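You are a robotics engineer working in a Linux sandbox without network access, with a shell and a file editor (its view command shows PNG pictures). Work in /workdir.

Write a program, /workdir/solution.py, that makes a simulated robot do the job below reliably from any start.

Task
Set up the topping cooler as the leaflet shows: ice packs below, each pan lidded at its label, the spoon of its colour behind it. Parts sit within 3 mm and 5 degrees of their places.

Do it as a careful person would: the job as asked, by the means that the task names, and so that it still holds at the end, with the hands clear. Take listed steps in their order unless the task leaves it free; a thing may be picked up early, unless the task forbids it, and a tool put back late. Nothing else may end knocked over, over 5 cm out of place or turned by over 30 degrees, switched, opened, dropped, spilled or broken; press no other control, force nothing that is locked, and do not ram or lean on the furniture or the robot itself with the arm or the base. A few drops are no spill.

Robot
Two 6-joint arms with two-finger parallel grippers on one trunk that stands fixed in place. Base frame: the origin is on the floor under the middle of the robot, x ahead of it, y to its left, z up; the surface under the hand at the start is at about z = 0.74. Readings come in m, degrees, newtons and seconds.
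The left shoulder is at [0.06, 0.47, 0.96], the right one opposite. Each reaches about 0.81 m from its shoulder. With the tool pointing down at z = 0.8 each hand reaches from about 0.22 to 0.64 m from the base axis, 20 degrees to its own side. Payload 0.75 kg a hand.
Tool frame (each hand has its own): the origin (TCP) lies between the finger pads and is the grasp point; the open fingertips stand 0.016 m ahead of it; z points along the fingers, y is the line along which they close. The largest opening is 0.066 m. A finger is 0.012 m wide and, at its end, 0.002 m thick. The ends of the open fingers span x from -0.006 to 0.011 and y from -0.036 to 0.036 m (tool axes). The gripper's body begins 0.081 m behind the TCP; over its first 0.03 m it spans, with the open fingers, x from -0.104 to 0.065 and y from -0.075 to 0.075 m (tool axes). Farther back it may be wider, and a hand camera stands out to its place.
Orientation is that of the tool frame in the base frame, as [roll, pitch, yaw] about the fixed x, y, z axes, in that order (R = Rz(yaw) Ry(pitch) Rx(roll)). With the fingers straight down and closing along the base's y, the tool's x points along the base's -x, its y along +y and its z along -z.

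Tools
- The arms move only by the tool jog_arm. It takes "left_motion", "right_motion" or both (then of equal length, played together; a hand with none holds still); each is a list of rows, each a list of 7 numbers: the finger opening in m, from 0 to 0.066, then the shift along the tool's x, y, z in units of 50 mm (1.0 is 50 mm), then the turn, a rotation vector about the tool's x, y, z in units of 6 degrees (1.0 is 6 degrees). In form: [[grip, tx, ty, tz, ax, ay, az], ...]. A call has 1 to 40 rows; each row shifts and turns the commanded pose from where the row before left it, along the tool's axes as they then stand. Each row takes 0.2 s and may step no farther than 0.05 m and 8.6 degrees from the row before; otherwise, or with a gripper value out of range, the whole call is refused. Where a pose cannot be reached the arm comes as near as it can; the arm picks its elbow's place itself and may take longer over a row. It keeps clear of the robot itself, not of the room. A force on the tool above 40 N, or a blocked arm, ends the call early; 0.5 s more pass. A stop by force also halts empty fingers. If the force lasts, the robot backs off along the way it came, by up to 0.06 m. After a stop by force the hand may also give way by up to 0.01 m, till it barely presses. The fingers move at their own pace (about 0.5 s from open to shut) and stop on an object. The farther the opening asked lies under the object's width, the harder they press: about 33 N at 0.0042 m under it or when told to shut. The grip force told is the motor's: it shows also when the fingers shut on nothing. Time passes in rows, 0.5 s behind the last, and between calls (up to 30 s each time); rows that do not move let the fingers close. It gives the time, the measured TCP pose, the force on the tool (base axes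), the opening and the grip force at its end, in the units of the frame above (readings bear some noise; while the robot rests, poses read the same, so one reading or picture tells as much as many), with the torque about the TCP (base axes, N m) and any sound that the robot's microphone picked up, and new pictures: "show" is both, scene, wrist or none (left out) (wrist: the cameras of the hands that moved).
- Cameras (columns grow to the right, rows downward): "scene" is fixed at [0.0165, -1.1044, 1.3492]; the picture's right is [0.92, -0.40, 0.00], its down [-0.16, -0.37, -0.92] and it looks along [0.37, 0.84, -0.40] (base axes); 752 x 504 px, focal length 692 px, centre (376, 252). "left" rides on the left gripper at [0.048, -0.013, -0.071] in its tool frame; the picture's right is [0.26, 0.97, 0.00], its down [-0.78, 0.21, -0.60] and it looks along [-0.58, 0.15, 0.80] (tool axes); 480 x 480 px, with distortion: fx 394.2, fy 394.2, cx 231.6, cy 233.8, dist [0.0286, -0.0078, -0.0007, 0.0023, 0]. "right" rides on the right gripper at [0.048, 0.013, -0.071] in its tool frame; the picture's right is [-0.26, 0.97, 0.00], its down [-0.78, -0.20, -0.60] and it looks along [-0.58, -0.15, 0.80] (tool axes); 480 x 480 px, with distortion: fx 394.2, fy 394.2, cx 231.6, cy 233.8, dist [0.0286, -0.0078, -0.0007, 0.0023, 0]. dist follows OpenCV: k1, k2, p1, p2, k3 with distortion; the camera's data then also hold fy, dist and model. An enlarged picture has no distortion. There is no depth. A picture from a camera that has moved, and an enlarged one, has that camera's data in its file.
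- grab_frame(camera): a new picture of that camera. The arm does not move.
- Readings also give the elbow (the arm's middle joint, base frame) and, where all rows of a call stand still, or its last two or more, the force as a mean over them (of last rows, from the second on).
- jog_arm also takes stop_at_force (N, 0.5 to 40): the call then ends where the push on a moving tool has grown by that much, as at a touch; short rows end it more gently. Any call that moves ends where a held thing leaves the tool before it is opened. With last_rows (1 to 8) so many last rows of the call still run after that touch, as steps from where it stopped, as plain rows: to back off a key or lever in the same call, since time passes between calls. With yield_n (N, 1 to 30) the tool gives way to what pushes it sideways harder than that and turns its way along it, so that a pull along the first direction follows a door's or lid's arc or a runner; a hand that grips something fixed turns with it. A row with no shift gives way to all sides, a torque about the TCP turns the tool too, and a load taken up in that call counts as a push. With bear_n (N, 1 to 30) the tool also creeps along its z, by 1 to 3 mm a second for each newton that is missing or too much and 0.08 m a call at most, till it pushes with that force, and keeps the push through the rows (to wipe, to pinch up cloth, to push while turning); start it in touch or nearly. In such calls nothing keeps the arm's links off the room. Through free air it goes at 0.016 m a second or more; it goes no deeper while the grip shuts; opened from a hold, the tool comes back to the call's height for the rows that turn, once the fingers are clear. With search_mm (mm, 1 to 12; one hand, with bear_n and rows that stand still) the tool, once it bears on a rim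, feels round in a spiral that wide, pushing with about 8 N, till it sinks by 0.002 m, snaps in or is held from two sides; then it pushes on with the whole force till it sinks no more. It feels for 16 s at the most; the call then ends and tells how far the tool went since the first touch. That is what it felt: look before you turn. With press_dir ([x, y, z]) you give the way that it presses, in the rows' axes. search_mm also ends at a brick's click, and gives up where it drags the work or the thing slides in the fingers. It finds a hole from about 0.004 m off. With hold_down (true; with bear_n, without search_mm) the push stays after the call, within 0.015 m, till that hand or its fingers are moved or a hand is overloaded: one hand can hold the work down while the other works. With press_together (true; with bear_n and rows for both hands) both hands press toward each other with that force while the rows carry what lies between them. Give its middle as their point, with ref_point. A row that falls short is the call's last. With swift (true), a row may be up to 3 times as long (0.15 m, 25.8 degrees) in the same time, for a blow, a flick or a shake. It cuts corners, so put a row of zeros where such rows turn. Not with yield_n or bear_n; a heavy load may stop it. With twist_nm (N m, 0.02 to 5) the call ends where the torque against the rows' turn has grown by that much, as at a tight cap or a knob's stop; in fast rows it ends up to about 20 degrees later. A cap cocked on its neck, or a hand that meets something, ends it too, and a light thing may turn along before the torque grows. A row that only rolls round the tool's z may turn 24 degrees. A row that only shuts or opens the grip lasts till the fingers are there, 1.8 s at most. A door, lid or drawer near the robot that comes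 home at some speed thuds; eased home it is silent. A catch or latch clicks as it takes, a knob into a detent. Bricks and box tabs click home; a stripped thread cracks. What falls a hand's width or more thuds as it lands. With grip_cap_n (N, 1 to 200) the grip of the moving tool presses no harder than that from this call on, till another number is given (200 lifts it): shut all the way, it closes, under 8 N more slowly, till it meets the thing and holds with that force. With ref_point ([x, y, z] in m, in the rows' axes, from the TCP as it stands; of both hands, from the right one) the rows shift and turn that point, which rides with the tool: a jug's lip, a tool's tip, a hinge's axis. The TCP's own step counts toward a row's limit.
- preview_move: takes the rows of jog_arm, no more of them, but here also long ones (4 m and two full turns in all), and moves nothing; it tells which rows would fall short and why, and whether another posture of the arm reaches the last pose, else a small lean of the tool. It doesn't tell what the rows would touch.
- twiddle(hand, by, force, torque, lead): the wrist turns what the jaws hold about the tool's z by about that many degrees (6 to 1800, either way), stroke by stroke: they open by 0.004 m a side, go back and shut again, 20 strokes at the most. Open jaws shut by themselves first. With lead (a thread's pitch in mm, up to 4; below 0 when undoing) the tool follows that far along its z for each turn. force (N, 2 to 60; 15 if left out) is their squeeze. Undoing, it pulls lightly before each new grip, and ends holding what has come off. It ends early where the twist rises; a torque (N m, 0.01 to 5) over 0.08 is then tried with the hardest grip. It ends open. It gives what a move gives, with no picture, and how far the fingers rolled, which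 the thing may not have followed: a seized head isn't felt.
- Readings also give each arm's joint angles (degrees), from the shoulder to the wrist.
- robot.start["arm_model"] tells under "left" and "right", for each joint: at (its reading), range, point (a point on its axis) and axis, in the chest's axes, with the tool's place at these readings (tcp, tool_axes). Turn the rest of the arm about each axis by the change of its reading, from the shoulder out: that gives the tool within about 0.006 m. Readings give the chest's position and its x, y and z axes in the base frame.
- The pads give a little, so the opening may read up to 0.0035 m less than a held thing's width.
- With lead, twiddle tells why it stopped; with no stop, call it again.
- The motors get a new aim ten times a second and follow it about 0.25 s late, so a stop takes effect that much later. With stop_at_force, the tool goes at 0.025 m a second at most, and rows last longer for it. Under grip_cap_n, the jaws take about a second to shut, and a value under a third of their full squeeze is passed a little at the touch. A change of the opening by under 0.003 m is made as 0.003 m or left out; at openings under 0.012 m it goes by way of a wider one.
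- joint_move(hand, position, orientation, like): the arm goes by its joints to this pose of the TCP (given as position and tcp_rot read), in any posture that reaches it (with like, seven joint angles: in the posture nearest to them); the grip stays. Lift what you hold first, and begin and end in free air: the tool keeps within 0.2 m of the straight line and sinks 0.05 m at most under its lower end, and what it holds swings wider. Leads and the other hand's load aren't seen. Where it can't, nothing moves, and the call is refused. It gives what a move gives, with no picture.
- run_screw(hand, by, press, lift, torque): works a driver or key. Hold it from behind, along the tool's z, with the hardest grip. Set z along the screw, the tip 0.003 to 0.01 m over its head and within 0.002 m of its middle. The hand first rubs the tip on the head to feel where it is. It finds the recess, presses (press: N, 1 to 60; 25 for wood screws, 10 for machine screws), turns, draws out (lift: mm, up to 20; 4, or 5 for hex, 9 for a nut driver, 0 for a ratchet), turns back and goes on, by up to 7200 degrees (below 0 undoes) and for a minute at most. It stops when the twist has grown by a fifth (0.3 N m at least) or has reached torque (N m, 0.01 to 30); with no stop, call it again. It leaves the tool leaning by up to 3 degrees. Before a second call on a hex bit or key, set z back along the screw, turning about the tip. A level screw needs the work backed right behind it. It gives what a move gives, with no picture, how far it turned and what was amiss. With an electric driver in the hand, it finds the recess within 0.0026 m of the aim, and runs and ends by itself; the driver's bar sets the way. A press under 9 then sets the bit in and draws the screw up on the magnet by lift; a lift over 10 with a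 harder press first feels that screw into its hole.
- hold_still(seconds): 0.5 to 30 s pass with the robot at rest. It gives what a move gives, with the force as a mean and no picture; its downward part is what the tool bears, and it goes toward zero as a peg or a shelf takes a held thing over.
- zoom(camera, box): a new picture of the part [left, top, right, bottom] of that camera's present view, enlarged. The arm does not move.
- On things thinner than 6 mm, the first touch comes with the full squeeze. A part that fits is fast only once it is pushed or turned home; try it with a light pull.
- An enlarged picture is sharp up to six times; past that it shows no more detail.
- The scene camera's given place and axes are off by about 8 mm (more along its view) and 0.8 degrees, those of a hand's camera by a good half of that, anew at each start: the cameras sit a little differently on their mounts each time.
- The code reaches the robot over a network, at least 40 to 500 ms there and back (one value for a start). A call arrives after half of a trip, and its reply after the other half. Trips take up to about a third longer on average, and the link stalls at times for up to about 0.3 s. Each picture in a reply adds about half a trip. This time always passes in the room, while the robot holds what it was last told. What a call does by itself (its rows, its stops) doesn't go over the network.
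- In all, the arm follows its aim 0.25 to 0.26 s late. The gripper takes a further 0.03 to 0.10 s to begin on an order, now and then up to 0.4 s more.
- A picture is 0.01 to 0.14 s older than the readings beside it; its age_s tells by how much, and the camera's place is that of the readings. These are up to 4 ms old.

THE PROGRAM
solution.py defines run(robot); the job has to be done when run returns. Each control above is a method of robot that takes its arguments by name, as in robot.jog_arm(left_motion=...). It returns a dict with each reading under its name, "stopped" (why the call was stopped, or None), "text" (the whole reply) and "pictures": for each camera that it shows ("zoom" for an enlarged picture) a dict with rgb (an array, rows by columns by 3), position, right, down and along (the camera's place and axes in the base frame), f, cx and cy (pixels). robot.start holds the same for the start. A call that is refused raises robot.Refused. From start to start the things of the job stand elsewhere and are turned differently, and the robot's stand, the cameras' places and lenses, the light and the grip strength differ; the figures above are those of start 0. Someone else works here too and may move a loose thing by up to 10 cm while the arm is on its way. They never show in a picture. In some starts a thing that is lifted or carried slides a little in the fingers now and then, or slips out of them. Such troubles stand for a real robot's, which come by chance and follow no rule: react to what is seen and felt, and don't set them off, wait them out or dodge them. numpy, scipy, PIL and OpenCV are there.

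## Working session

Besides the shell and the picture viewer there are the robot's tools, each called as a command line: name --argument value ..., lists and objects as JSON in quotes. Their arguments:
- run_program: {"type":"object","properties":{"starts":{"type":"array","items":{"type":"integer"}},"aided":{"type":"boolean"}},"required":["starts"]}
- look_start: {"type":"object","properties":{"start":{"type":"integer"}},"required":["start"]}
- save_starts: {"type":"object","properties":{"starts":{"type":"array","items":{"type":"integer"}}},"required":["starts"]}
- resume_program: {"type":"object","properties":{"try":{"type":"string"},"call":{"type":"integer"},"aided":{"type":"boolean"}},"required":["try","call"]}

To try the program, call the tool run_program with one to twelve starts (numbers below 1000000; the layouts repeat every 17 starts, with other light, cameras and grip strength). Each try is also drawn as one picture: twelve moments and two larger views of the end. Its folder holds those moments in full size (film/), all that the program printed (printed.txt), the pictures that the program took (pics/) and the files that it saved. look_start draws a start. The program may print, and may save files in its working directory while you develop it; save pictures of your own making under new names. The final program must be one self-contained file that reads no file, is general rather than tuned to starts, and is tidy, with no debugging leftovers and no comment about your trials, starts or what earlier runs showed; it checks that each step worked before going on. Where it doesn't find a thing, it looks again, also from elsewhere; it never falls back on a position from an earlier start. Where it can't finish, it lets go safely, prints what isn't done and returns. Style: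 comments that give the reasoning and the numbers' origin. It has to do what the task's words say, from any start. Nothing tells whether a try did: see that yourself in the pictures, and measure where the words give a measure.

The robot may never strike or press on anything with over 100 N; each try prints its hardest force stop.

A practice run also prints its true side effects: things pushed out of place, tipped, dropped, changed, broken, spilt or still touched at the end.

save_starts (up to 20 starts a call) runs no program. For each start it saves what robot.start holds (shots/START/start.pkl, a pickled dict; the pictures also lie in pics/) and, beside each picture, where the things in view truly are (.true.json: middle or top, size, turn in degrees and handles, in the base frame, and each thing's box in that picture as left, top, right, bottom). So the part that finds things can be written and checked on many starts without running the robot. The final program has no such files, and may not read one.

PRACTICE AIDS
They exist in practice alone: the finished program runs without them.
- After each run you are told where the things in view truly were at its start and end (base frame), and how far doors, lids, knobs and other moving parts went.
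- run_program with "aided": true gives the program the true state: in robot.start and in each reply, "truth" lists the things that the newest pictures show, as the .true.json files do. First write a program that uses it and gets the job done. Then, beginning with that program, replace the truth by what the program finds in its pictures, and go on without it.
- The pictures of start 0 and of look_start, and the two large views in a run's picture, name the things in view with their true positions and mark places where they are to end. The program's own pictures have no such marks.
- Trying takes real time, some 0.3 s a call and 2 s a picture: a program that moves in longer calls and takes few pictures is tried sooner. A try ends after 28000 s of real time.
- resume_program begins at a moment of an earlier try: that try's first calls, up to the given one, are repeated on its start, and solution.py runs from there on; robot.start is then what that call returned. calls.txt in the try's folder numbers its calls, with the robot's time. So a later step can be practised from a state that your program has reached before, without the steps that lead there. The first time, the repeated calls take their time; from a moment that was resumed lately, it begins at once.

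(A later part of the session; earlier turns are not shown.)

```bash
cd /workdir && cat src/p6_world.py
```

```text
# ---------------------------------------------------------------------------- the robot in its room

# The share of a thing's edges that has to be borne out; chance gives about 0.15, a true fit over 0.4.
SUPPORT = {'cooler': 0.3, 'leaflet': 0.25, 'frame': 0.35, 'stand': 0.35, 'lid': 0.3, 'ice pack': 0.27,
           'pan': 0.28, 'spoon': 0.3}


class Thing:
    """A thing whose pose is estimated relative to its holder: an arm, another thing, or none."""

    def __init__(self, kind, colour, estimate):
        self.kind, self.colour, self.estimate = kind, colour, estimate
        self.shape, self.rank, self.holder = SHAPES[kind], list(SHAPES).index(kind), None
        self.name = f'{colour} {kind}' if colour else kind

    def pose(self, readings=None):
        return self.holder.pose(readings) @ self.estimate.value if self.holder else self.estimate.value

    def unknowns(self):
        return [self.estimate] + (self.holder.unknowns() if self.holder else [])

    def in_hand(self):
        return isinstance(self.holder, Arm)


class World:
    """Both arms, the three cameras and the things: looking, clearance and moving."""

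    # The arms' pedestals, and the space between them that the robot keeps its hands out of.
    FIXED = np.array([[[-0.08, y - 0.1, 0.7], [0.17, y + 0.1, 0.9]] for y in (-0.47, 0.47)]
                     + [[[-0.2, -0.8, 0.7], [0.195, 0.8, 0.85]]])

    def __init__(self, robot):
        self.robot, self.belief = robot, Belief()
        self.arms = {name: Arm(robot, self.belief, name) for name in ('left', 'right')}
        self.scene_picture = robot.start['pictures']['scene']
        self.scene = self.belief.new(camera_pose(self.scene_picture), sigmas(np.array([8, 8, 14]), 0.8))
        self.things = []
        self.counter_colour = dict.fromkeys(('scene', 'left', 'right'), np.log([170.0, 155, 130]))
        self.ceiling = 0.91     # till the things are found, all under this height counts as taken

    def other(self, arm):
        return self.arms['right' if arm.name == 'left' else 'left']

    def add(self, kind, colour, T, sigma):
        self.things.append(Thing(kind, colour, self.belief.new(T, sigma)))
        return self.things[-1]

    def all(self, kind):
        return [thing for thing in self.things if thing.kind == kind]

    def hand_over(self, thing, holder, doubt, T=None):
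        """Give a thing, where it is or at T, to a new holder."""
        T = thing.pose() if T is None else T
        if thing.in_hand():
            thing.holder.load = None
        thing.holder, thing.estimate.value = holder, inv(holder.pose()) @ T if holder else T
        if thing.in_hand():
            holder.load = thing
        self.belief.forget(thing.estimate, doubt)

    # ---- looking

    def readings(self):
        return {name: Reading(arm.joints, arm.opening) for name, arm in self.arms.items()}

    def camera(self, name, readings=None):
        if name == 'scene':
            return self.scene.value
        arm = self.arms[name]
        return arm.pose(readings) @ arm.mount.value

    def picture(self, camera, centre=None, width=None):
        """A new picture; with centre and width, of that part of the room, enlarged."""
        lens = self.robot.start['pictures'][camera]
        full, reply = np.array(lens['rgb'].shape[1::-1]), None
        if centre is not None:
            p = apply(inv(self.camera(camera)), centre)
            half = full / 2 * max(lens['f'] * width / max(p[2], 0.02) / full[1], 1 / 6)
            if half[1] < 0.42 * full[1]:
                middle = np.clip(p[:2] / p[2] * lens['f'] + (lens['cx'], lens['cy']), half, full - half)
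                reply = self.robot.zoom(camera=camera, box=[int(v) for v in (*(middle - half), *(middle + half))])
        picture = reply['pictures']['zoom'] if reply else self.robot.grab_frame(camera=camera)['pictures'][camera]
        if camera in self.arms:
            self.arms[camera].note_picture(picture)
        return View(picture, camera, self.readings())

    def robot_depth(self, view):
        """For each pixel, how far away the robot's own body blocks the view."""
        if view.depth is not None:
            return view.depth
        back = inv(self.camera(view.camera, view.readings))
        depth = np.full(view.size[::-1], 9.0, np.float32)
        for name, arm in self.arms.items():
            joints, opening = view.readings[name]
            if name == view.camera:
                blocks = [apply(arm.tool(joints), b) for b in arm.finger_blocks(opening)]
            else:
                blocks = arm.blocks(arm.true_joints(joints), opening)
                blocks.append(corners(*self.FIXED[int(arm.side > 0)]))
            for block in blocks:
                points = apply(back, block).reshape(8, 3)
                if points[:, 2].min() < 0.01 < points[:, 2].max():
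                    points = apply(back, skin(block, 10 * MM))
                points = points[points[:, 2] > 0.01]
                if len(points) > 2:
                    hull = cv2.convexHull(np.clip(view.project(points), -9000, 9000).astype(np.int32))
                    layer = np.full_like(depth, 9.0)
                    cv2.fillConvexPoly(layer, hull, float(points[:, 2].min()))
                    np.minimum(depth, layer, out=depth)
        view.depth = cv2.erode(depth, np.ones((13, 13), np.uint8))
        return view.depth

    def visibility(self, view, thing=None):
        """A test for points (in the camera's axes): are they clear of the robot and the other things?"""
        depth, camera = self.robot_depth(view), self.camera(view.camera, view.readings)
        # An edge right beside a part that was put in or on later would be mistaken for that part's.
        others = [(t.shape.boxes, inv(t.pose(view.readings)) @ camera, 2.5 if thing and t.rank > thing.rank else 0.3)
                  for t in self.things if t is not thing and t.kind != 'leaflet']

        def visible(points):
            pixel = np.clip(view.project(points), 0, view.size - 1).astype(int)
            free = depth[pixel[:, 1], pixel[:, 0]] > points[:, 2]
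            # Things rest on each other, so a sight line starts 3 mm in front of its point.
            start = points - unit(points) * 3 * MM
            for boxes, T, grow in others:
                free &= ~behind_boxes(apply(T, start), T[:3, 3], boxes, grow * MM)
            return free
        return visible

    def relation(self, view, thing):
        """The thing's pose in the camera as a function, and the unknowns it depends on."""
        arm = self.arms.get(view.camera)
        unknowns = thing.unknowns() + ([arm.offset, arm.sway, arm.mount] if arm else [self.scene])
        return (lambda: inv(self.camera(view.camera, view.readings)) @ thing.pose(view.readings),
                list(dict.fromkeys(unknowns)))

    def take_in(self, view, thing, fit):
        self.belief.fuse(*self.relation(view, thing), fit.pose, fit.information)

    def fit(self, view, thing, learn=False):
        """Fit a thing where it is expected; with learn, a fit that holds goes into the estimate."""
        expected, cov = self.belief.expect(*self.relation(view, thing))
        fit = fit_edges(thing.shape, view, expected, cov, self.visibility(view, thing))
        if learn and fit and fit.support > SUPPORT[thing.kind]:
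            self.take_in(view, thing, fit)
        return fit

    # ---- clearance

    def obstacles(self, ignore=(), extra=()):
        """(shape, inverse pose) of the things that stand about; extra adds (shape, pose) pairs."""
        standing = [(t.shape, t.pose()) for t in self.things if not t.in_hand() and t not in ignore]
        return [(shape, inv(T)) for shape, T in [*standing, *extra]]

    def distances(self, points, obstacles, limit=0.04, floor=True):
        """Each point's distance from the obstacles and (with floor) the counter, up to the limit."""
        gap = np.minimum(points[:, 2] - (self.ceiling if floor else 0), limit)
        for shape, back in obstacles:
            local = points @ back[:3, :3].T + back[:3, 3]
            near = (np.abs(local - shape.middle) < shape.bounds[1] - shape.middle + limit).all(1)
            if near.any():
                gap[near] = np.minimum(gap[near], box_distance(local[near], shape.boxes))
        near = points[:, 0] < self.FIXED[:, 1, 0].max() + limit
        gap[near] = np.minimum(gap[near], box_distance(points[near], self.FIXED))
        return gap

    def keep_off(self, arm, postures=None):
        """A search tree of an arm's body, now or in those postures, for the other arm to keep off."""
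        postures = [arm.true_joints()] if postures is None else postures
        points = [arm.body(q, OPEN)[0][::3] for q in postures]
        if arm.load:
            points += [apply(arm.fk(q) @ arm.load.estimate.value, arm.load.shape.skin) for q in postures]
        return cKDTree(np.concatenate(points))

    def room(self, arm, q, obstacles, neighbour):
        """Free room round an arm and its load.  Between the arms 20 mm count as none."""
        points, margin = arm.body(q, arm.opening)
        if arm.load:
            carried = apply(arm.fk(q) @ arm.load.estimate.value, arm.load.shape.skin)
            points, margin = np.r_[points, carried], np.r_[margin, np.zeros(len(carried))]
        apart = neighbour.query(points[::3], distance_upper_bound=0.07)[0].min() - 0.02
        return min((self.distances(points, obstacles) - margin).min(), apart)

    # ---- moving

    def jog(self, arm, rows):
        """Play rows.  A stop drops the command, which then has to be set anew in free air."""
        for first in range(0, len(rows), 40):
            motion = [[float(v) for v in row] for row in rows[first:first + 40]]
            reply = self.robot.jog_arm(**{arm.name + '_motion': motion})
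            why = reply['stopped'] or next((reply[key] for key in reply if 'out of reach' in key), None)
            if why:
                reply = self.robot.hold_still(seconds=1)    # time for the fingers to shut if they are empty
            for each in self.arms.values():
                each.note(reply)
            if why:
                arm.command, arm.synced = arm.fk(arm.joints), False
            if arm.load and arm.opening < 4 * MM:       # the thinnest grip is 10 mm
                dropped = arm.load
                self.hand_over(dropped, None, sigmas(1, 1))
                raise Lost(dropped, 'has slipped out of the fingers')
            if why:
                raise Trouble(f'the {arm.name} arm was stopped ({why})')

    def follow(self, arm, path):
        """Go through joint postures, one a row, and rest for a row at the last."""
        self.jog(arm, arm.rows_along([*path, path[-1]]))

    def slide(self, arm, T, step=0.01):
        """Move the tool straight to a pose close by."""
        q = arm.ik(T, arm.bend())
        path = None if q is None else self.line(arm, arm.true_joints(), q, step)
        if path is None:
            raise Trouble(f'the {arm.name} arm is at the end of its reach')
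        self.follow(arm, path)
        return q

    def settle(self, arm, T, tolerance, tries=8):
        """Move to a pose close by, and correct till fingertips or load are that close to it."""
        def miss():
            return np.linalg.norm(arm.miss(T, arm.true_joints()), axis=1).max()

        if miss() > 5 * MM:
            arm.learn(self.slide(arm, T), 0.4)
        for k in range(tries):
            if miss() < tolerance:
                break
            goal, arm.sense = arm.corrected(T), np.zeros(6)
            self.follow(arm, [goal])
            arm.learn(goal, 0.4 / (1 + k / 4))      # what is left after some tries is mostly scatter
        return miss()

    def set_fingers(self, arm, opening):
        arm.order = float(np.clip(opening, 0, OPEN))
        self.jog(arm, arm.rows_to(arm.command) * 2)

    def synchronise(self, arm):
        """Rows are relative to a command that is never told; a joint move sets it to a known one."""
        aim = arm.fk(arm.joints + arm.lag(arm.true_joints()) - arm.bias)
        turn = Rotation.from_matrix(aim[:3, :3]).as_euler('xyz', degrees=True)
        try:
            reply = self.robot.joint_move(hand=arm.name, position=aim[:3, 3].tolist(), orientation=turn.tolist())
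        except self.robot.Refused:
            return
        arm.note(reply)
        arm.command, arm.synced, arm.bias = aim, True, np.zeros(6)

    @staticmethod
    def glide(arm, q0, q1, step=0.02):
        """Postures from q0 to q1, all joints turning evenly."""
        far = np.linalg.norm(arm.fk(q0)[:3, 3] - arm.fk(q1)[:3, 3])
        n = int(max(far / step, np.linalg.norm(q1 - q0) / (6 * DEG))) + 1
        return list(np.linspace(q0, q1, n + 1)[1:])

    @staticmethod
    def line(arm, q0, q1, step=0.02):
        """Postures from q0 to q1 with the wrist on a straight line and the hand turning evenly,
        so that a level load stays level; None if the joints cannot do that."""
        A, B = arm.fk(q0), arm.fk(q1)
        turn = rotvec(B[:3, :3] @ A[:3, :3].T)
        w0, w1 = arm.wrist(A), arm.wrist(B)
        for way in (turn, turn - 2 * np.pi * unit(turn)):
            far = max(np.linalg.norm(w1 - w0), np.linalg.norm(B[:3, 3] - A[:3, 3]))
            n = int(max(far / step, np.linalg.norm(way) / (5 * DEG), np.abs(q1 - q0).max() / (5 * DEG))) + 1
            path = [q0]
            for t in np.arange(1, n + 1) / n:
                R = rot(way * t) @ A[:3, :3]
                q = arm.ik(pose(arm.shoulder + w0 + (w1 - w0) * t + arm.HAND * R[:, 2], R), np.sign(q0[4]))
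                if q is None or np.abs(q - path[-1]).max() > 25 * DEG or not arm.allowed(q, arm.SPARE):
                    break
                path.append(q)
            else:
                if np.abs(path[-1] - q1).max() < DEG:
                    return path[1:]
        return None

    @staticmethod
    def raised(arm, q, height, back):
        """The posture with the tool lifted to a height, and drawn back by that much or as the reach demands."""
        T = arm.fk(q)
        w = arm.wrist(T) + UP * max(height - T[2, 3], 0)
        level = np.linalg.norm(w[:2])
        fits = np.sqrt(max(max(0.585, np.linalg.norm(arm.wrist(T))) ** 2 - w[2] ** 2, 0.01))
        w[:2] *= max(min(level - back, fits), min(level, 0.25)) / level
        return arm.ik(shifted(T, w - arm.wrist(T)), np.sign(q[4]))

    def ways(self, arm, start, goal):
        """Postures to pass through, simplest first: straight, up and over, round by the front, and
        at last by way of random ones over both ends."""
        low, high = sorted(arm.fk(q)[2, 3] for q in (start, goal))
        heights, backs = [low] + [high + h for h in (0, 0.025, 0.05, 0.08, 0.12, 0.17, 0.24)], (0, 0.07, 0.15, 0.25)
        for height, back0, back1 in sorted(itertools.product(heights, backs, backs), key=lambda o: 3 * o[0] + o[1] + o[2]):
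            yield [self.raised(arm, q, height, back) for q, back in ((start, 0), (start, back0), (goal, back1), (goal, 0))]
        rng, level = np.random.default_rng(0), arm.load and arm.load.kind == 'pan'

        def over(q):
            T, turn = arm.fk(q), rng.normal(size=3) * (not level, not level, 1.5) * 12 * DEG
            shift = rng.uniform((-0.15, -0.15, 0), (0.1, 0.15, 0.2))
            return arm.ik(pose(T[:3, 3] + shift, rot(turn) @ T[:3, :3]), np.sign(q[4]))

        exits, entries = ([over(q) for _ in range(150)] for q in (start, goal))
        for i, k in sorted(itertools.product(range(150), repeat=2), key=sum):
            yield [exits[i], entries[k]]

    def route(self, arm, goal):
        """A clear path to a posture, or None."""
        start, obstacles, neighbour = arm.true_joints(), self.obstacles(), self.keep_off(self.other(arm))
        ends = [(arm.fk(q), self.room(arm, q, obstacles, neighbour)) for q in (start, goal)]
        known = {}

        def clear(q):
            # The arm strays by up to 15 mm on the way; near the ends it is slow and may be closer.
            here = arm.fk(q)[:3, 3]
            needed = min(0.018, *[gap - 1.5 * MM + 0.12 * np.linalg.norm(here - T[:3, 3]) for T, gap in ends])
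            return self.room(arm, q, obstacles, neighbour) > needed

        def leg(a, b):
            key = a.tobytes() + b.tobytes()
            if key not in known:
                path = self.line(arm, a, b) if arm.load else None
                if path is None and not (arm.load and arm.load.kind == 'pan'):
                    path = self.glide(arm, a, b)
                known[key] = path if path and all(clear(q) for k in (0, 2, 1, 3) for q in path[::-1][k::4]) else None
            return known[key]

        for way in self.ways(arm, start, goal):
            if len(known) > 900:    # about 20 s of searching
                break
            if all(q is not None and arm.allowed(q, arm.SPARE) for q in way):
                stops = [start, *way, goal]
                pairs = [(a, b) for a, b in zip(stops, stops[1:]) if np.abs(a - b).max() > 0.01 * DEG]
                if all(leg(a, b) for a, b in pairs[-1:] + pairs):
                    # A pause keeps a corner sharp.
                    return [q for a, b in pairs for q in leg(a, b) + [b]] or [goal]
        return None

    def try_travel(self, arm, goal):
        path = self.route(arm, goal)
        if path is not None:
            self.follow(arm, path)
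            if np.abs(arm.true_joints() - goal).max() > 8 * DEG:
                raise Trouble(f'the {arm.name} arm came to another posture than planned')
            arm.learn(goal, np.array([0.7, 0.7, 0.7, 0.4, 0.4, 0.5]))      # the wrist joints mostly scatter
        return path is not None

    def travel(self, arm, goal):
        if not self.try_travel(arm, goal):
            raise Trouble(f'no clear way for the {arm.name} arm')

    def home(self, arm):
        """Park an arm high at its own side, where it neither hides nor hinders anything."""
        parked = arm.ik(pose((0.3, 0.44 * arm.side, 1.15), lean(0, 10 * DEG)), 1)
        if np.abs(parked - arm.true_joints()).max() > 10 * DEG:
            self.travel(arm, parked)
        if not arm.synced:
            self.synchronise(arm)

    @staticmethod
    def aim(arm, target, heading, tilt, distance):
        """The tool pose from which the hand camera sees the target between the fingers."""
        R, mount = lean(heading, tilt), arm.mount.value
        sight = R @ mount[:3, :3] @ unit((0, -0.1, 1))
        return pose(np.asarray(target) - sight * distance - R @ mount[:3, 3], R)
```

```bash
cd /workdir && cat src/p7_search.py src/p8_plan.py
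```

```text
# ---------------------------------------------------------------------------- finding things

COLOURS = ('red', 'blue', 'brown')
LYING = pose((-65 * MM, 0, 5 * MM), rot_y(np.pi / 2))       # a spoon on its back, from its spot on the counter
# For each kind: its colour class (None: its own colour) and the mean height of what has that colour, mm.
LOOKS = {'cooler': ('dark', 36), 'leaflet': ('pale', 3), 'frame': ('pale', 10), 'stand': ('pale', 30),
         'lid': ('pale', 9), 'ice pack': ('cyan', 12), 'pan': (None, 48), 'spoon': (None, 6)}
CELL = 3 * MM
MAP = np.stack(np.meshgrid(np.arange(0.19, 0.96, CELL), np.arange(-0.66, 0.66, CELL), [TABLE]), -1)[:, :, 0]


def colour_classes(world, view):
    """Masks of the picture's colours.  They are taken relative to the counter's beige, which
    cancels exposure and colour cast; white and grey things are then 0.15 to 0.4 less warm."""
    if view.classes is None:
        spots = apply(inv(world.camera(view.camera, view.readings)), MAP[::3, ::3].reshape(-1, 3))
        seen = np.log(view.colours(view.project(spots)[None])[0] + 8)[view.inside(spots)]
        warm, red = seen[:, 0] - seen[:, 2], seen[:, 0] - seen[:, 1]
        beige = seen[(warm > 0.13) & (warm < 0.55) & (red < 0.75 * warm) & (seen.mean(1) > np.log(85))]
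        if len(beige) > 60:
            world.counter_colour[view.camera] = np.median(beige, 0)
        r, g, b = np.moveaxis(np.log(np.maximum(view.image, 0) + 8) - world.counter_colour[view.camera], 2, 0)
        light, warm, red = (r + g + b) / 3, r - b, r - g
        grey = (warm < -0.13) & (warm > -0.43)
        cyan = (warm < -0.43) & (red < 0.5 * warm) & (light > -0.7)
        view.classes = {'bare': (np.abs(warm) < 0.11) & (np.abs(red) < 0.05) & (light > -0.7),
                        'pale': grey & (light > -0.5), 'dark': grey & (light < -0.25), 'cyan': cyan,
                        'blue': (warm < -0.43) & ~cyan, 'red': red > 0.45,
                        'brown': (red > 0.06) & (red < 0.45) & (light < -0.25)}
    return view.classes


def colour_at(world, views, points, thing=None):
    """For each colour class, its share among the sightings of these points; None if there are few."""
    votes = []
    for view in views:
        p = apply(inv(world.camera(view.camera, view.readings)), points)
        p = p[view.inside(p)]
        u, v = view.project(p[world.visibility(view, thing)(p)]).round().astype(int).T
        votes.append([mask[v, u] for mask in colour_classes(world, view).values()])
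    votes = np.concatenate(votes, 1)
    return dict(zip(views[0].classes, votes.mean(1))) if votes.shape[1] > len(points) / 4 else None


def colour_map(world, views, thing):
    """A plan of the counter: 1 where the thing's colour shows, -1 where another does, 0 where
    the robot or a known thing is in the way."""
    name, height = LOOKS[thing.kind]
    total, count = np.zeros((2, *MAP.shape[:2]), np.float32)
    for view in views:
        back = inv(world.camera(view.camera, view.readings))
        free = (world.robot_depth(view) > 8).astype(np.float32)
        for other in world.things:
            for box in other.shape.boxes if other is not thing else ():
                points = apply(back @ other.pose(view.readings), corners(*box)).reshape(8, 3)
                if points[:, 2].min() > 0.01:
                    cv2.fillConvexPoly(free, cv2.convexHull(view.project(points).round().astype(np.int32)), 0)
        points = apply(back, MAP + UP * height * MM)
        pixel = view.project(points)
        # A view counts by how steeply it looks down, which is how true its plan is.
        weight = view.inside(points) * view.colours(pixel, free) * (unit(points) @ back[:3, 2]) ** 4
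        total += weight * view.colours(pixel, colour_classes(world, view)[name or thing.colour] * np.float32(2) - 1)
        count += weight
    return total / np.maximum(count, 0.02)


def candidates(world, views, thing, count):
    """The poses on the counter at which the thing's footprint fits its colour best."""
    plan = colour_map(world, views, thing)
    rest = LYING if thing.kind == 'spoon' else np.eye(4)
    boxes = thing.shape.boxes
    if thing.kind == 'leaflet':     # only its foot lies in the counter's plane
        boxes = [np.array([boxes[0, 0], boxes[0, 1] * (-0.7, 1, 1)])]
    # The cooler and the leaflet face the robot; the parts but the spoons look the same from both ends.
    span = {'cooler': 40, 'leaflet': 40, 'spoon': 180}.get(thing.kind, 90)
    yaws, half = np.arange(-span, span, 5) * DEG, int(thing.shape.size / 2 / CELL) + 7
    scores = []
    for yaw in yaws:
        inner = np.zeros((2 * half + 1, 2 * half + 1), np.float32)
        for box in boxes:
            outline = apply(pose(rotation=rot_z(yaw)) @ rest, corners(*box)).reshape(8, 3)[:, :2] / CELL + half
            cv2.fillConvexPoly(inner, cv2.convexHull((outline * 8).round().astype(np.int32)), 1, shift=3)
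        ring = cv2.dilate(inner, cv2.getStructuringElement(cv2.MORPH_ELLIPSE, (11, 11))) - inner
        scores.append(cv2.filter2D(plan, -1, inner / inner.sum() - 0.7 * ring / ring.sum(),
                                   borderType=cv2.BORDER_CONSTANT))
    best, turn = np.max(scores, 0), np.argmax(scores, 0)
    found = []
    least = max(0.6, 0.7 * best.max())      # a perfect match gives 1.7, a plain area of the colour 0.3
    while len(found) < count and best.max() > least:
        cell = np.unravel_index(best.argmax(), best.shape)
        found.append(on_table(*MAP[cell][:2], yaws[turn[cell]]) @ rest)
        best[np.linalg.norm(MAP - MAP[cell], axis=2) < 0.045] = 0
    return found


def standing(mm, degrees):
    """The doubt about a thing that rests on the counter, whose height and level are known well."""
    return sigmas(np.array([mm, mm, 1.2]), np.array([0.2, 0.2, degrees]))


def trespasses(world, thing):
    """Does the thing, as now estimated, lie deep inside another?  Then the fit has slid onto that one."""
    middle = apply(thing.pose(), thing.shape.boxes.mean(1))
    return any((box_distance(apply(back, middle), shape.boxes) < -1.5 * MM).mean() > 0.3
               for shape, back in world.obstacles([thing]))


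def locate(world, views, thing, guesses):
    """Try (pose, doubt) guesses for a thing against the pictures' edges, and keep the best one.

    False, with nothing changed, if none is borne out.
    """
    before, best, outcome = world.belief.snapshot(), SUPPORT[thing.kind] + 0.05, None
    for T, doubt in guesses:
        thing.estimate.value = T
        # Doubts are given in level axes, also for a spoon that lies.
        world.belief.forget(thing.estimate, doubt, pose(rotation=T[:3, :3].T))
        fits = [(world.fit(view, thing), view) for view in views]
        fits = sorted([f for f in fits if f[0]], key=lambda f: -f[0].support * f[0].count)
        if fits:
            world.take_in(fits[0][1], thing, fits[0][0])
            # The other views are now judged strictly, against what the first one has found.
            again = [fits[0][0]] + [world.fit(view, thing, learn=True) for _, view in fits[1:4]]
            counts, supports = np.array([(f.count, f.support) for f in again if f]).T
            score = counts @ supports / (counts.sum() + 5)
            if score > best and not trespasses(world, thing):
                best, outcome = score, world.belief.snapshot()
        world.belief.restore(before)
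    world.belief.restore(outcome or before)
    return outcome is not None


def search(world, views, thing):
    """Find a thing anywhere on the counter."""
    doubt = standing(15, 4) if thing.kind in ('cooler', 'leaflet') else standing(6, 5)
    return locate(world, views, thing, [(T, doubt) for T in candidates(world, views, thing, 4)])


# ---------------------------------------------------------------------------- the first look round

# Places (m), headings and tilts (degrees) of the left hand that together show its half of the counter.
SURVEY = ((0.30, 0.38, 1.08, -5, -8), (0.47, 0.34, 1.03, -10, -8), (0.36, 0.16, 1.02, -25, -10),
          (0.28, 0.18, 1.05, 5, -14))


def look_round(world, arm, shift=0.0):
    """Pictures of an arm's half of the counter; shift moves all viewpoints outward."""
    views = []
    for x, y, z, heading, tilt in SURVEY:
        turn = lean((heading + 200 * shift) * arm.side * DEG, tilt * DEG)
        q = arm.reach(pose((x - shift / 2, (y + shift) * arm.side, z), turn), 1)
        if q is not None and world.try_travel(arm, q):
            views.append(world.picture(arm.name))
    return views


def calibrate_mount(world, arm, views):
    """Find the camera's true place on the hand from the fingers' outlines.  In the mean of several
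    pictures the room blurs away, also where it is as dark as the fingers."""
    mean = copy.copy(views[0])
    mean.image = np.mean([view.image for view in views], 0)
    relation = (lambda: inv(arm.mount.value)), [arm.mount]
    fit = fit_edges(draw_fingers(mean.readings[arm.name].opening), mean, *world.belief.expect(*relation),
                    lambda points: np.ones(len(points), bool))
    if fit is None or fit.support < 0.5:
        raise Trouble(f'the {arm.name} fingers do not show in their camera')
    world.belief.fuse(*relation, fit.pose, fit.information)


def look_at_cooler(world, arm, cooler, count=6):
    """Pictures of the cooler from postures as unlike as can be, so that each joint's offset shows."""
    obstacles, neighbour = world.obstacles(), world.keep_off(world.other(arm))
    options = []
    for heading, tilt, distance in itertools.product(range(0, 360, 15), range(-60, 61, 10), (0.27, 0.34)):
        T = world.aim(arm, cooler.pose()[:3, 3] + UP * 0.05, heading * DEG, tilt * DEG, distance)
        q = arm.reach(T, 1)
        if (q is not None and (T @ arm.mount.value)[2, 2] < -0.5 and abs(q[3]) < 120 * DEG
                and abs(q[5]) < 150 * DEG and world.room(arm, q, obstacles, neighbour) > 0.02):
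            options.append(q)
    chosen, views = [arm.true_joints()], []
    for _ in range(min(count, len(options))):
        chosen.append(max(options, key=lambda q: np.linalg.norm((q - chosen) * (2, 2, 2, 1, 1.5, 0.7), axis=1).min()))
    for q in sorted(chosen[1:], key=lambda q: q[5]):
        if world.try_travel(arm, q):
            views.append(world.picture(arm.name))
    return views


def calibrate_arms(world, cooler, views, ignorant):
    """Find the joints' offsets from all pictures of the cooler.

    A first fit, made with degrees of doubt, may settle on the wrong one of two close edges.  So
    there are three rounds, each from the last one's result with less doubt, the best fits first.
    """
    unknowns = [cooler.estimate] + [arm.offset for arm in world.arms.values()]
    doubts = [standing(15, 3), Arm.OFFSET, Arm.OFFSET]
    for share in (1, 0.4, 0.2):
        values = [unknown.value for unknown in unknowns]
        world.belief.restore(ignorant)
        for unknown, value, doubt in zip(unknowns, values, doubts):
            unknown.value = value
            world.belief.forget(unknown, np.maximum(doubt * share, np.minimum(doubt, standing(2, 0.5))))
        cooler.estimate.value = on_table(*values[0][:2, 3], yaw_of(values[0]))
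        for view in views:
            view.depth = None
        fits = [(world.fit(view, cooler), view) for view in views]
        supports = []
        for _, view in sorted([f for f in fits if f[0] and f[0].count > 100], key=lambda f: -f[0].support):
            for arm in world.arms.values():
                arm.unsettle(0)
            fit = world.fit(view, cooler, learn=True)
            supports.append(fit.support if fit else 0)
    for arm in world.arms.values():
        arm.unsettle(0)
    if len(supports) < 6 or np.median(supports) < SUPPORT['cooler'] + 0.08:
        raise Trouble('the pictures of the cooler do not agree, so the arms cannot be calibrated')


# ---------------------------------------------------------------------------- planning

# tool: its pose in the thing's frame; width: of what it grips; opening: to come and go with.
Grip = namedtuple('Grip', 'tool width opening cost')
# A way to have the fingers on a thing that is at a pose.
Stance = namedtuple('Stance', 'cost arm grip thing joints')
# A part's way in one hand: to its seat (final), or to a spot on the counter.
Leg = namedtuple('Leg', 'cost take give final')
HALF_TURN = pose(rotation=rot_z(np.pi))
TIPS = np.array([2.25, 0, 16]) * MM     # the point between the fingertips, in tool axes
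SLACK = 8 * MM                          # how much the fingers open to let go
LOOK, NEAR = 0.055, 0.024               # heights over a grip for the first and the last look


def make_grips(x, y, z, heading, width, opening, cost=0.0, steepest=60, deeper=0):
    """Grips with the fingertips' lowest corner at (x, y, z) mm, in all tilts and from both ends."""
    grips = []
    for turn, tilt in itertools.product((0, 180), range(-steepest, steepest + 1, 10)):
        R = lean((heading + turn) * DEG, tilt * DEG)
        tip = np.array([x, y, z + 5 * abs(np.sin(tilt * DEG))]) + deeper * R[:, 2]      # the tips are 10 mm wide
        grips.append(Grip(pose(tip * MM - R @ TIPS, R), width * MM, opening * MM, cost))
    return grips


def askew(grip):
    """(tool pose, cost) turned or rolled about the fingertips.  A last resort, as the part then has
    to square up with the closing pads."""
    tip, level = apply(grip.tool, TIPS), np.cross(grip.tool[:3, 1], UP)
    for roll, yaw in itertools.product((0, 8, -8), (0, 12, -12, 24, -24)):
        turn = pose(tip + UP * abs(roll) * DEG * grip.opening / 2, rot_z(yaw * DEG) @ rot(level * roll * DEG))
        yield turn @ pose(-tip) @ grip.tool, abs(roll) / 3 + abs(yaw) / 6


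# Grips cost more the farther they are from a part's middle, as it may then turn in the fingers.
GRIPS = {
    # By the front wall, with the tips 3 mm over the ledge inside it.
    'cooler': [g for y in (-15, 0, 15) for g in make_grips(WELL - 72, y, LEDGE + 3, 90, 9, 28, (y / 15) ** 2)],
    # The tips stay 3 mm over the cooler's ribs.
    'ice pack': [g for x in range(-36, 37, 12) for g in make_grips(x, 0, 9, 0, 54, 66, (x / 20) ** 2)],
    # By a cross bar; a rail serves only to fetch a frame that lies far away.
    'frame': [g for x in (-39.5, 39.5) for y in (-36, -24, -12, 0, 12, 24, 36)
              for g in make_grips(x, y, 3.5, 90, 28.2, 42, (y / 24) ** 2)]
             + [g for y in (-58.2, 58.2) for g in make_grips(0, y, 3.5, 0, 13.6, 30, 4)],
    # By the collar, with the tips 8 mm over the frame.
    'pan': [g for x in (-14, 0, 14) for g in make_grips(x, 0, 42, 0, 58, 66, (x / 14) ** 2)],
    # By the knob's sides or ends.
    'lid': [g for x in (-6, 0, 6) for g in make_grips(x, 0, 13.5, 0, 14, 34, (x / 12) ** 2)]
           + make_grips(0, 0, 13.5, 90, 32, 50, 1.5),
    # By the handle's end, the tips ending just past its axis so that it can also be laid on the counter.
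    # With the camera right over it, too little of it shows.
    'spoon': [g._replace(cost=g.cost + 4 * max(1 - abs(apply(g.tool, (0.048, 0, -0.071))[0]) / 0.04, 0))
              for z in (114, 102) for g in make_grips(0, 0, z, 0, 13.4, 36, (114 - z) / 12, 70, 1.5)],
}
# Heights over its seat, mm, at which a part is still free: for a look, and just over its guides.
ENTRY = {'ice pack': (66, 10), 'frame': (34, 17), 'pan': (52, 37), 'lid': (26, 9), 'spoon': (74, 60)}


def releases(kind, seat):
    """(pose, cost) at which a part may be let go so that it ends on its seat, cheapest first.

    Far seats are out of reach unless the hand is higher, or leans farther toward the robot, than
    a square grip allows.  So an ice pack may be set down on one edge or corner, and a spoon may be
    turned a little in its slot and left to slide the last of the way.
    """
    found = [(seat, 0), (seat @ HALF_TURN, 0)]
    if kind == 'spoon':
        found = [(shifted(seat @ pose(rotation=rot_z(yaw * DEG) @ rot_y(2 * DEG)), UP * high * MM), high / 2 + abs(yaw))
                 for high in (0, 5, 10) for yaw in (0, 3, -3, 6, -6)]
    if kind == 'ice pack':
        found = []
        for roll, pitch in itertools.product((0, 4, -4, 8, -8), (0, 5, -5, 10, -10, 15, -15)):
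            corner = pose(np.array([np.sign(pitch) * 48.5, -np.sign(roll) * 23, 4]) * MM)   # inside its rounding
            T = seat @ corner @ pose(rotation=rot((roll * DEG, 0, 0)) @ rot_y(pitch * DEG)) @ inv(corner)
            found += [(T @ turn, abs(roll) / 2 + abs(pitch) / 3) for turn in (np.eye(4), HALF_TURN)]
    return sorted(found, key=lambda f: f[1])


def strain(arm, q):
    """What speaks against a posture: a stretched arm is limp, a straight wrist unsteady, a joint
    near its end leaves no room to correct, and a camera that looks level sees little."""
    read = (q - arm.offset.value) / DEG
    spare = np.minimum(read - arm.LOW / DEG, arm.HIGH / DEG - read)
    T = arm.fk(q)
    return (max(55 - read[2], 0) ** 2 / 250 + max(30 - abs(read[4]), 0) ** 2 / 200
            + (np.maximum(12 - spare[3:], 0) ** 2).sum() / 100 + 3 * (1 + T[2, 2])
            + 2 * (1 + (T @ arm.mount.value)[2, 2]) + 0.5 * (q[4] < 0))


class Planner:
    """Chooses hand, grip and, if no one grip serves for taking and placing, a spot in between.

    setbacks are (posture, cost) of earlier tries with this part, which are not repeated lightly.
    """

    def __init__(self, world, thing, setbacks):
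        self.world, self.thing, self.setbacks = world, thing, setbacks
        self.obstacles = world.obstacles([thing])
        self.rests = (LYING, LYING @ HALF_TURN) if thing.kind == 'spoon' else (np.eye(4),)
        self.grips = [(arm, grip) for arm in world.arms.values() for grip in GRIPS[thing.kind]]

    def stances(self, T, grips, rise, extra=0.0, ways=lambda grip: [(grip.tool, 0)]):
        """The reachable stances at a pose of the thing, cheapest first; clearance is not yet checked."""
        found = []
        for arm, grip in grips:
            for tool, cost in ways(grip):
                tool = T @ tool
                if tool[2, 2] > -0.3 or np.linalg.norm(arm.wrist(tool)) > 0.6:
                    continue
                for bend in (1, -1):
                    q = arm.reach(tool, bend)
                    above = None if q is None else arm.reach(shifted(tool, UP * rise), bend)
                    if above is not None and np.abs(above - q).max() < 60 * DEG:
                        shunned = sum(c for p, c in self.setbacks if np.abs(p - q).max() < 8 * DEG)
                        effort = (strain(arm, q) + strain(arm, above)) / 2
                        found.append(Stance(extra + cost + shunned + effort, arm, grip, T, q))
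        return sorted(found, key=lambda s: s.cost + s.grip.cost)

    def cleared(self, stance, taking):
        """The stance with the cost of narrow gaps added, or None if the hand would touch something."""
        grip = stance.grip
        points, margin = stance.arm.body(stance.joints, grip.opening if taking else min(grip.width + SLACK, OPEN))
        gap = self.world.distances(points, self.obstacles, 0.015)
        if grip is stance.arm.grip:
            gap += 2 * MM       # the margins were for the errors of taking, which are known by now
        else:                   # the open fingers are close to the thing itself by design
            gap = np.minimum(gap, self.world.distances(points, [(self.thing.shape, inv(stance.thing))]) + 1.5 * MM)
        gap -= margin
        tips, rest = gap[margin < 0.2 * MM].min(), gap[margin >= 0.2 * MM].min()
        if min(tips, rest) < 0.4 * MM:
            return None
        return stance._replace(cost=stance.cost + (max(2.5 * MM - tips, 0) + max(4 * MM - rest, 0)) / (2 * MM))

    def best(self, stances, taking, count=200):
        return list(itertools.islice(filter(None, (self.cleared(s, taking) for s in stances)), count))

    def takes(self):
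        """The stances to begin with: for a held part the present one, with the grip as it truly is."""
        T = self.thing.pose()
        if self.thing.in_hand():
            arm = self.thing.holder
            arm.grip = arm.grip._replace(tool=inv(self.thing.estimate.value), cost=0)
            return [Stance(0, arm, arm.grip, T, arm.true_joints())]
        return (self.best(self.stances(T, self.grips, LOOK), True)
                or self.best(self.stances(T, self.grips, LOOK, ways=askew), True))

    def gives(self, targets, grips):
        """The stances at the (pose, cost) targets; dear targets count only if the cheap ones will not do."""
        found = []
        for T, cost in targets:
            if cost < min([s.cost + s.grip.cost for s in found], default=np.inf):
                found += self.best(self.stances(T, grips, ENTRY[self.thing.kind][0] * MM, cost), False)
        return found

    def pair(self, takes, gives, final):
        """The cheapest leg with one hand and grip.  A pan must stay level on it, and no part
        should swing about as the wrist bends over."""
        legs = [Leg(a.cost + b.cost + a.grip.cost + np.abs(a.joints - b.joints).max() / 4
                    + 4 * (a.joints[4] * b.joints[4] < 0), a, b, final)
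                for a in takes for b in gives if a.arm is b.arm and a.grip is b.grip]
        for leg in sorted(legs, key=lambda leg: leg.cost):
            if self.thing.kind != 'pan' or self.world.line(leg.take.arm, leg.take.joints, leg.give.joints):
                return leg
        return None

    def spots(self):
        """Free poses on the counter in front of the robot, with 20 mm all round."""
        for y, x in itertools.product((0, 0.06, -0.06, 0.12, -0.12, 0.2, -0.2, 0.3, -0.3, 0.4), (0.3, 0.35, 0.4, 0.46)):
            for yaw, rest in itertools.product(range(0, 360, 30), self.rests):
                T = on_table(x, y, yaw * DEG) @ rest
                points = apply(T, self.thing.shape.skin)
                # The counter's near edge is at x = 0.15 to 0.2.
                if points[:, 0].min() > 0.23 and self.world.distances(points, self.obstacles, floor=False).min() > 0.02:
                    yield T

    def at_spot(self, T, known, taking):
        """The best stances at a spot with the hands and grips of the known ones."""
        grips = list({(s.arm.name, id(s.grip)): (s.arm, s.grip) for s in known}.values())
        return self.best(self.stances(T, grips, LOOK), taking, 4)

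    def varied(self, stances):
        """The best few for each hand, of those whose grip also suits the thing at rest on the counter."""
        def steep(s):
            return min((rest @ s.grip.tool)[2, 2] for rest in self.rests)

        ranked = sorted([s for s in stances if steep(s) < -0.45], key=lambda s: s.cost + s.grip.cost + 3 * steep(s))
        return [s for name in ('left', 'right') for s in [s for s in ranked if s.arm.name == name][:10]]

    def plan(self, targets, patience):
        """The next leg: to one of the targets or, if that saves more than 'patience', by way of a spot."""
        takes, gives = self.takes(), self.gives(targets, self.grips)
        if not takes:
            raise Trouble(f'no hand can take the {self.thing.name}')
        own = self.gives(targets, [(takes[0].arm, takes[0].grip)]) if self.thing.in_hand() else gives
        best = self.pair(takes, own, True)
        bound = best.cost - patience if best else np.inf
        takes, gives = self.varied(takes), self.varied(gives)
        first_least, second_least = (min([s.cost + s.grip.cost for s in group], default=50) for group in (takes, gives))
        for T in self.spots():
            if bound < first_least + second_least + 2.5:     # no two legs can be much cheaper
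                break
            first = self.pair(takes, self.at_spot(T, takes, False), False)
            if first and first.cost + second_least < bound:
                # If no second leg exists, a spot near the middle at least brings the part within reach.
                second = self.pair(self.at_spot(T, gives, True), gives, True)
                cost = first.cost + (second.cost if second else 50 + 50 * abs(T[1, 3]))
                if cost < bound:
                    bound, best = cost, first
        if best is None:
            raise Trouble(f'there is no place to set down the {self.thing.name}')
        return best
```

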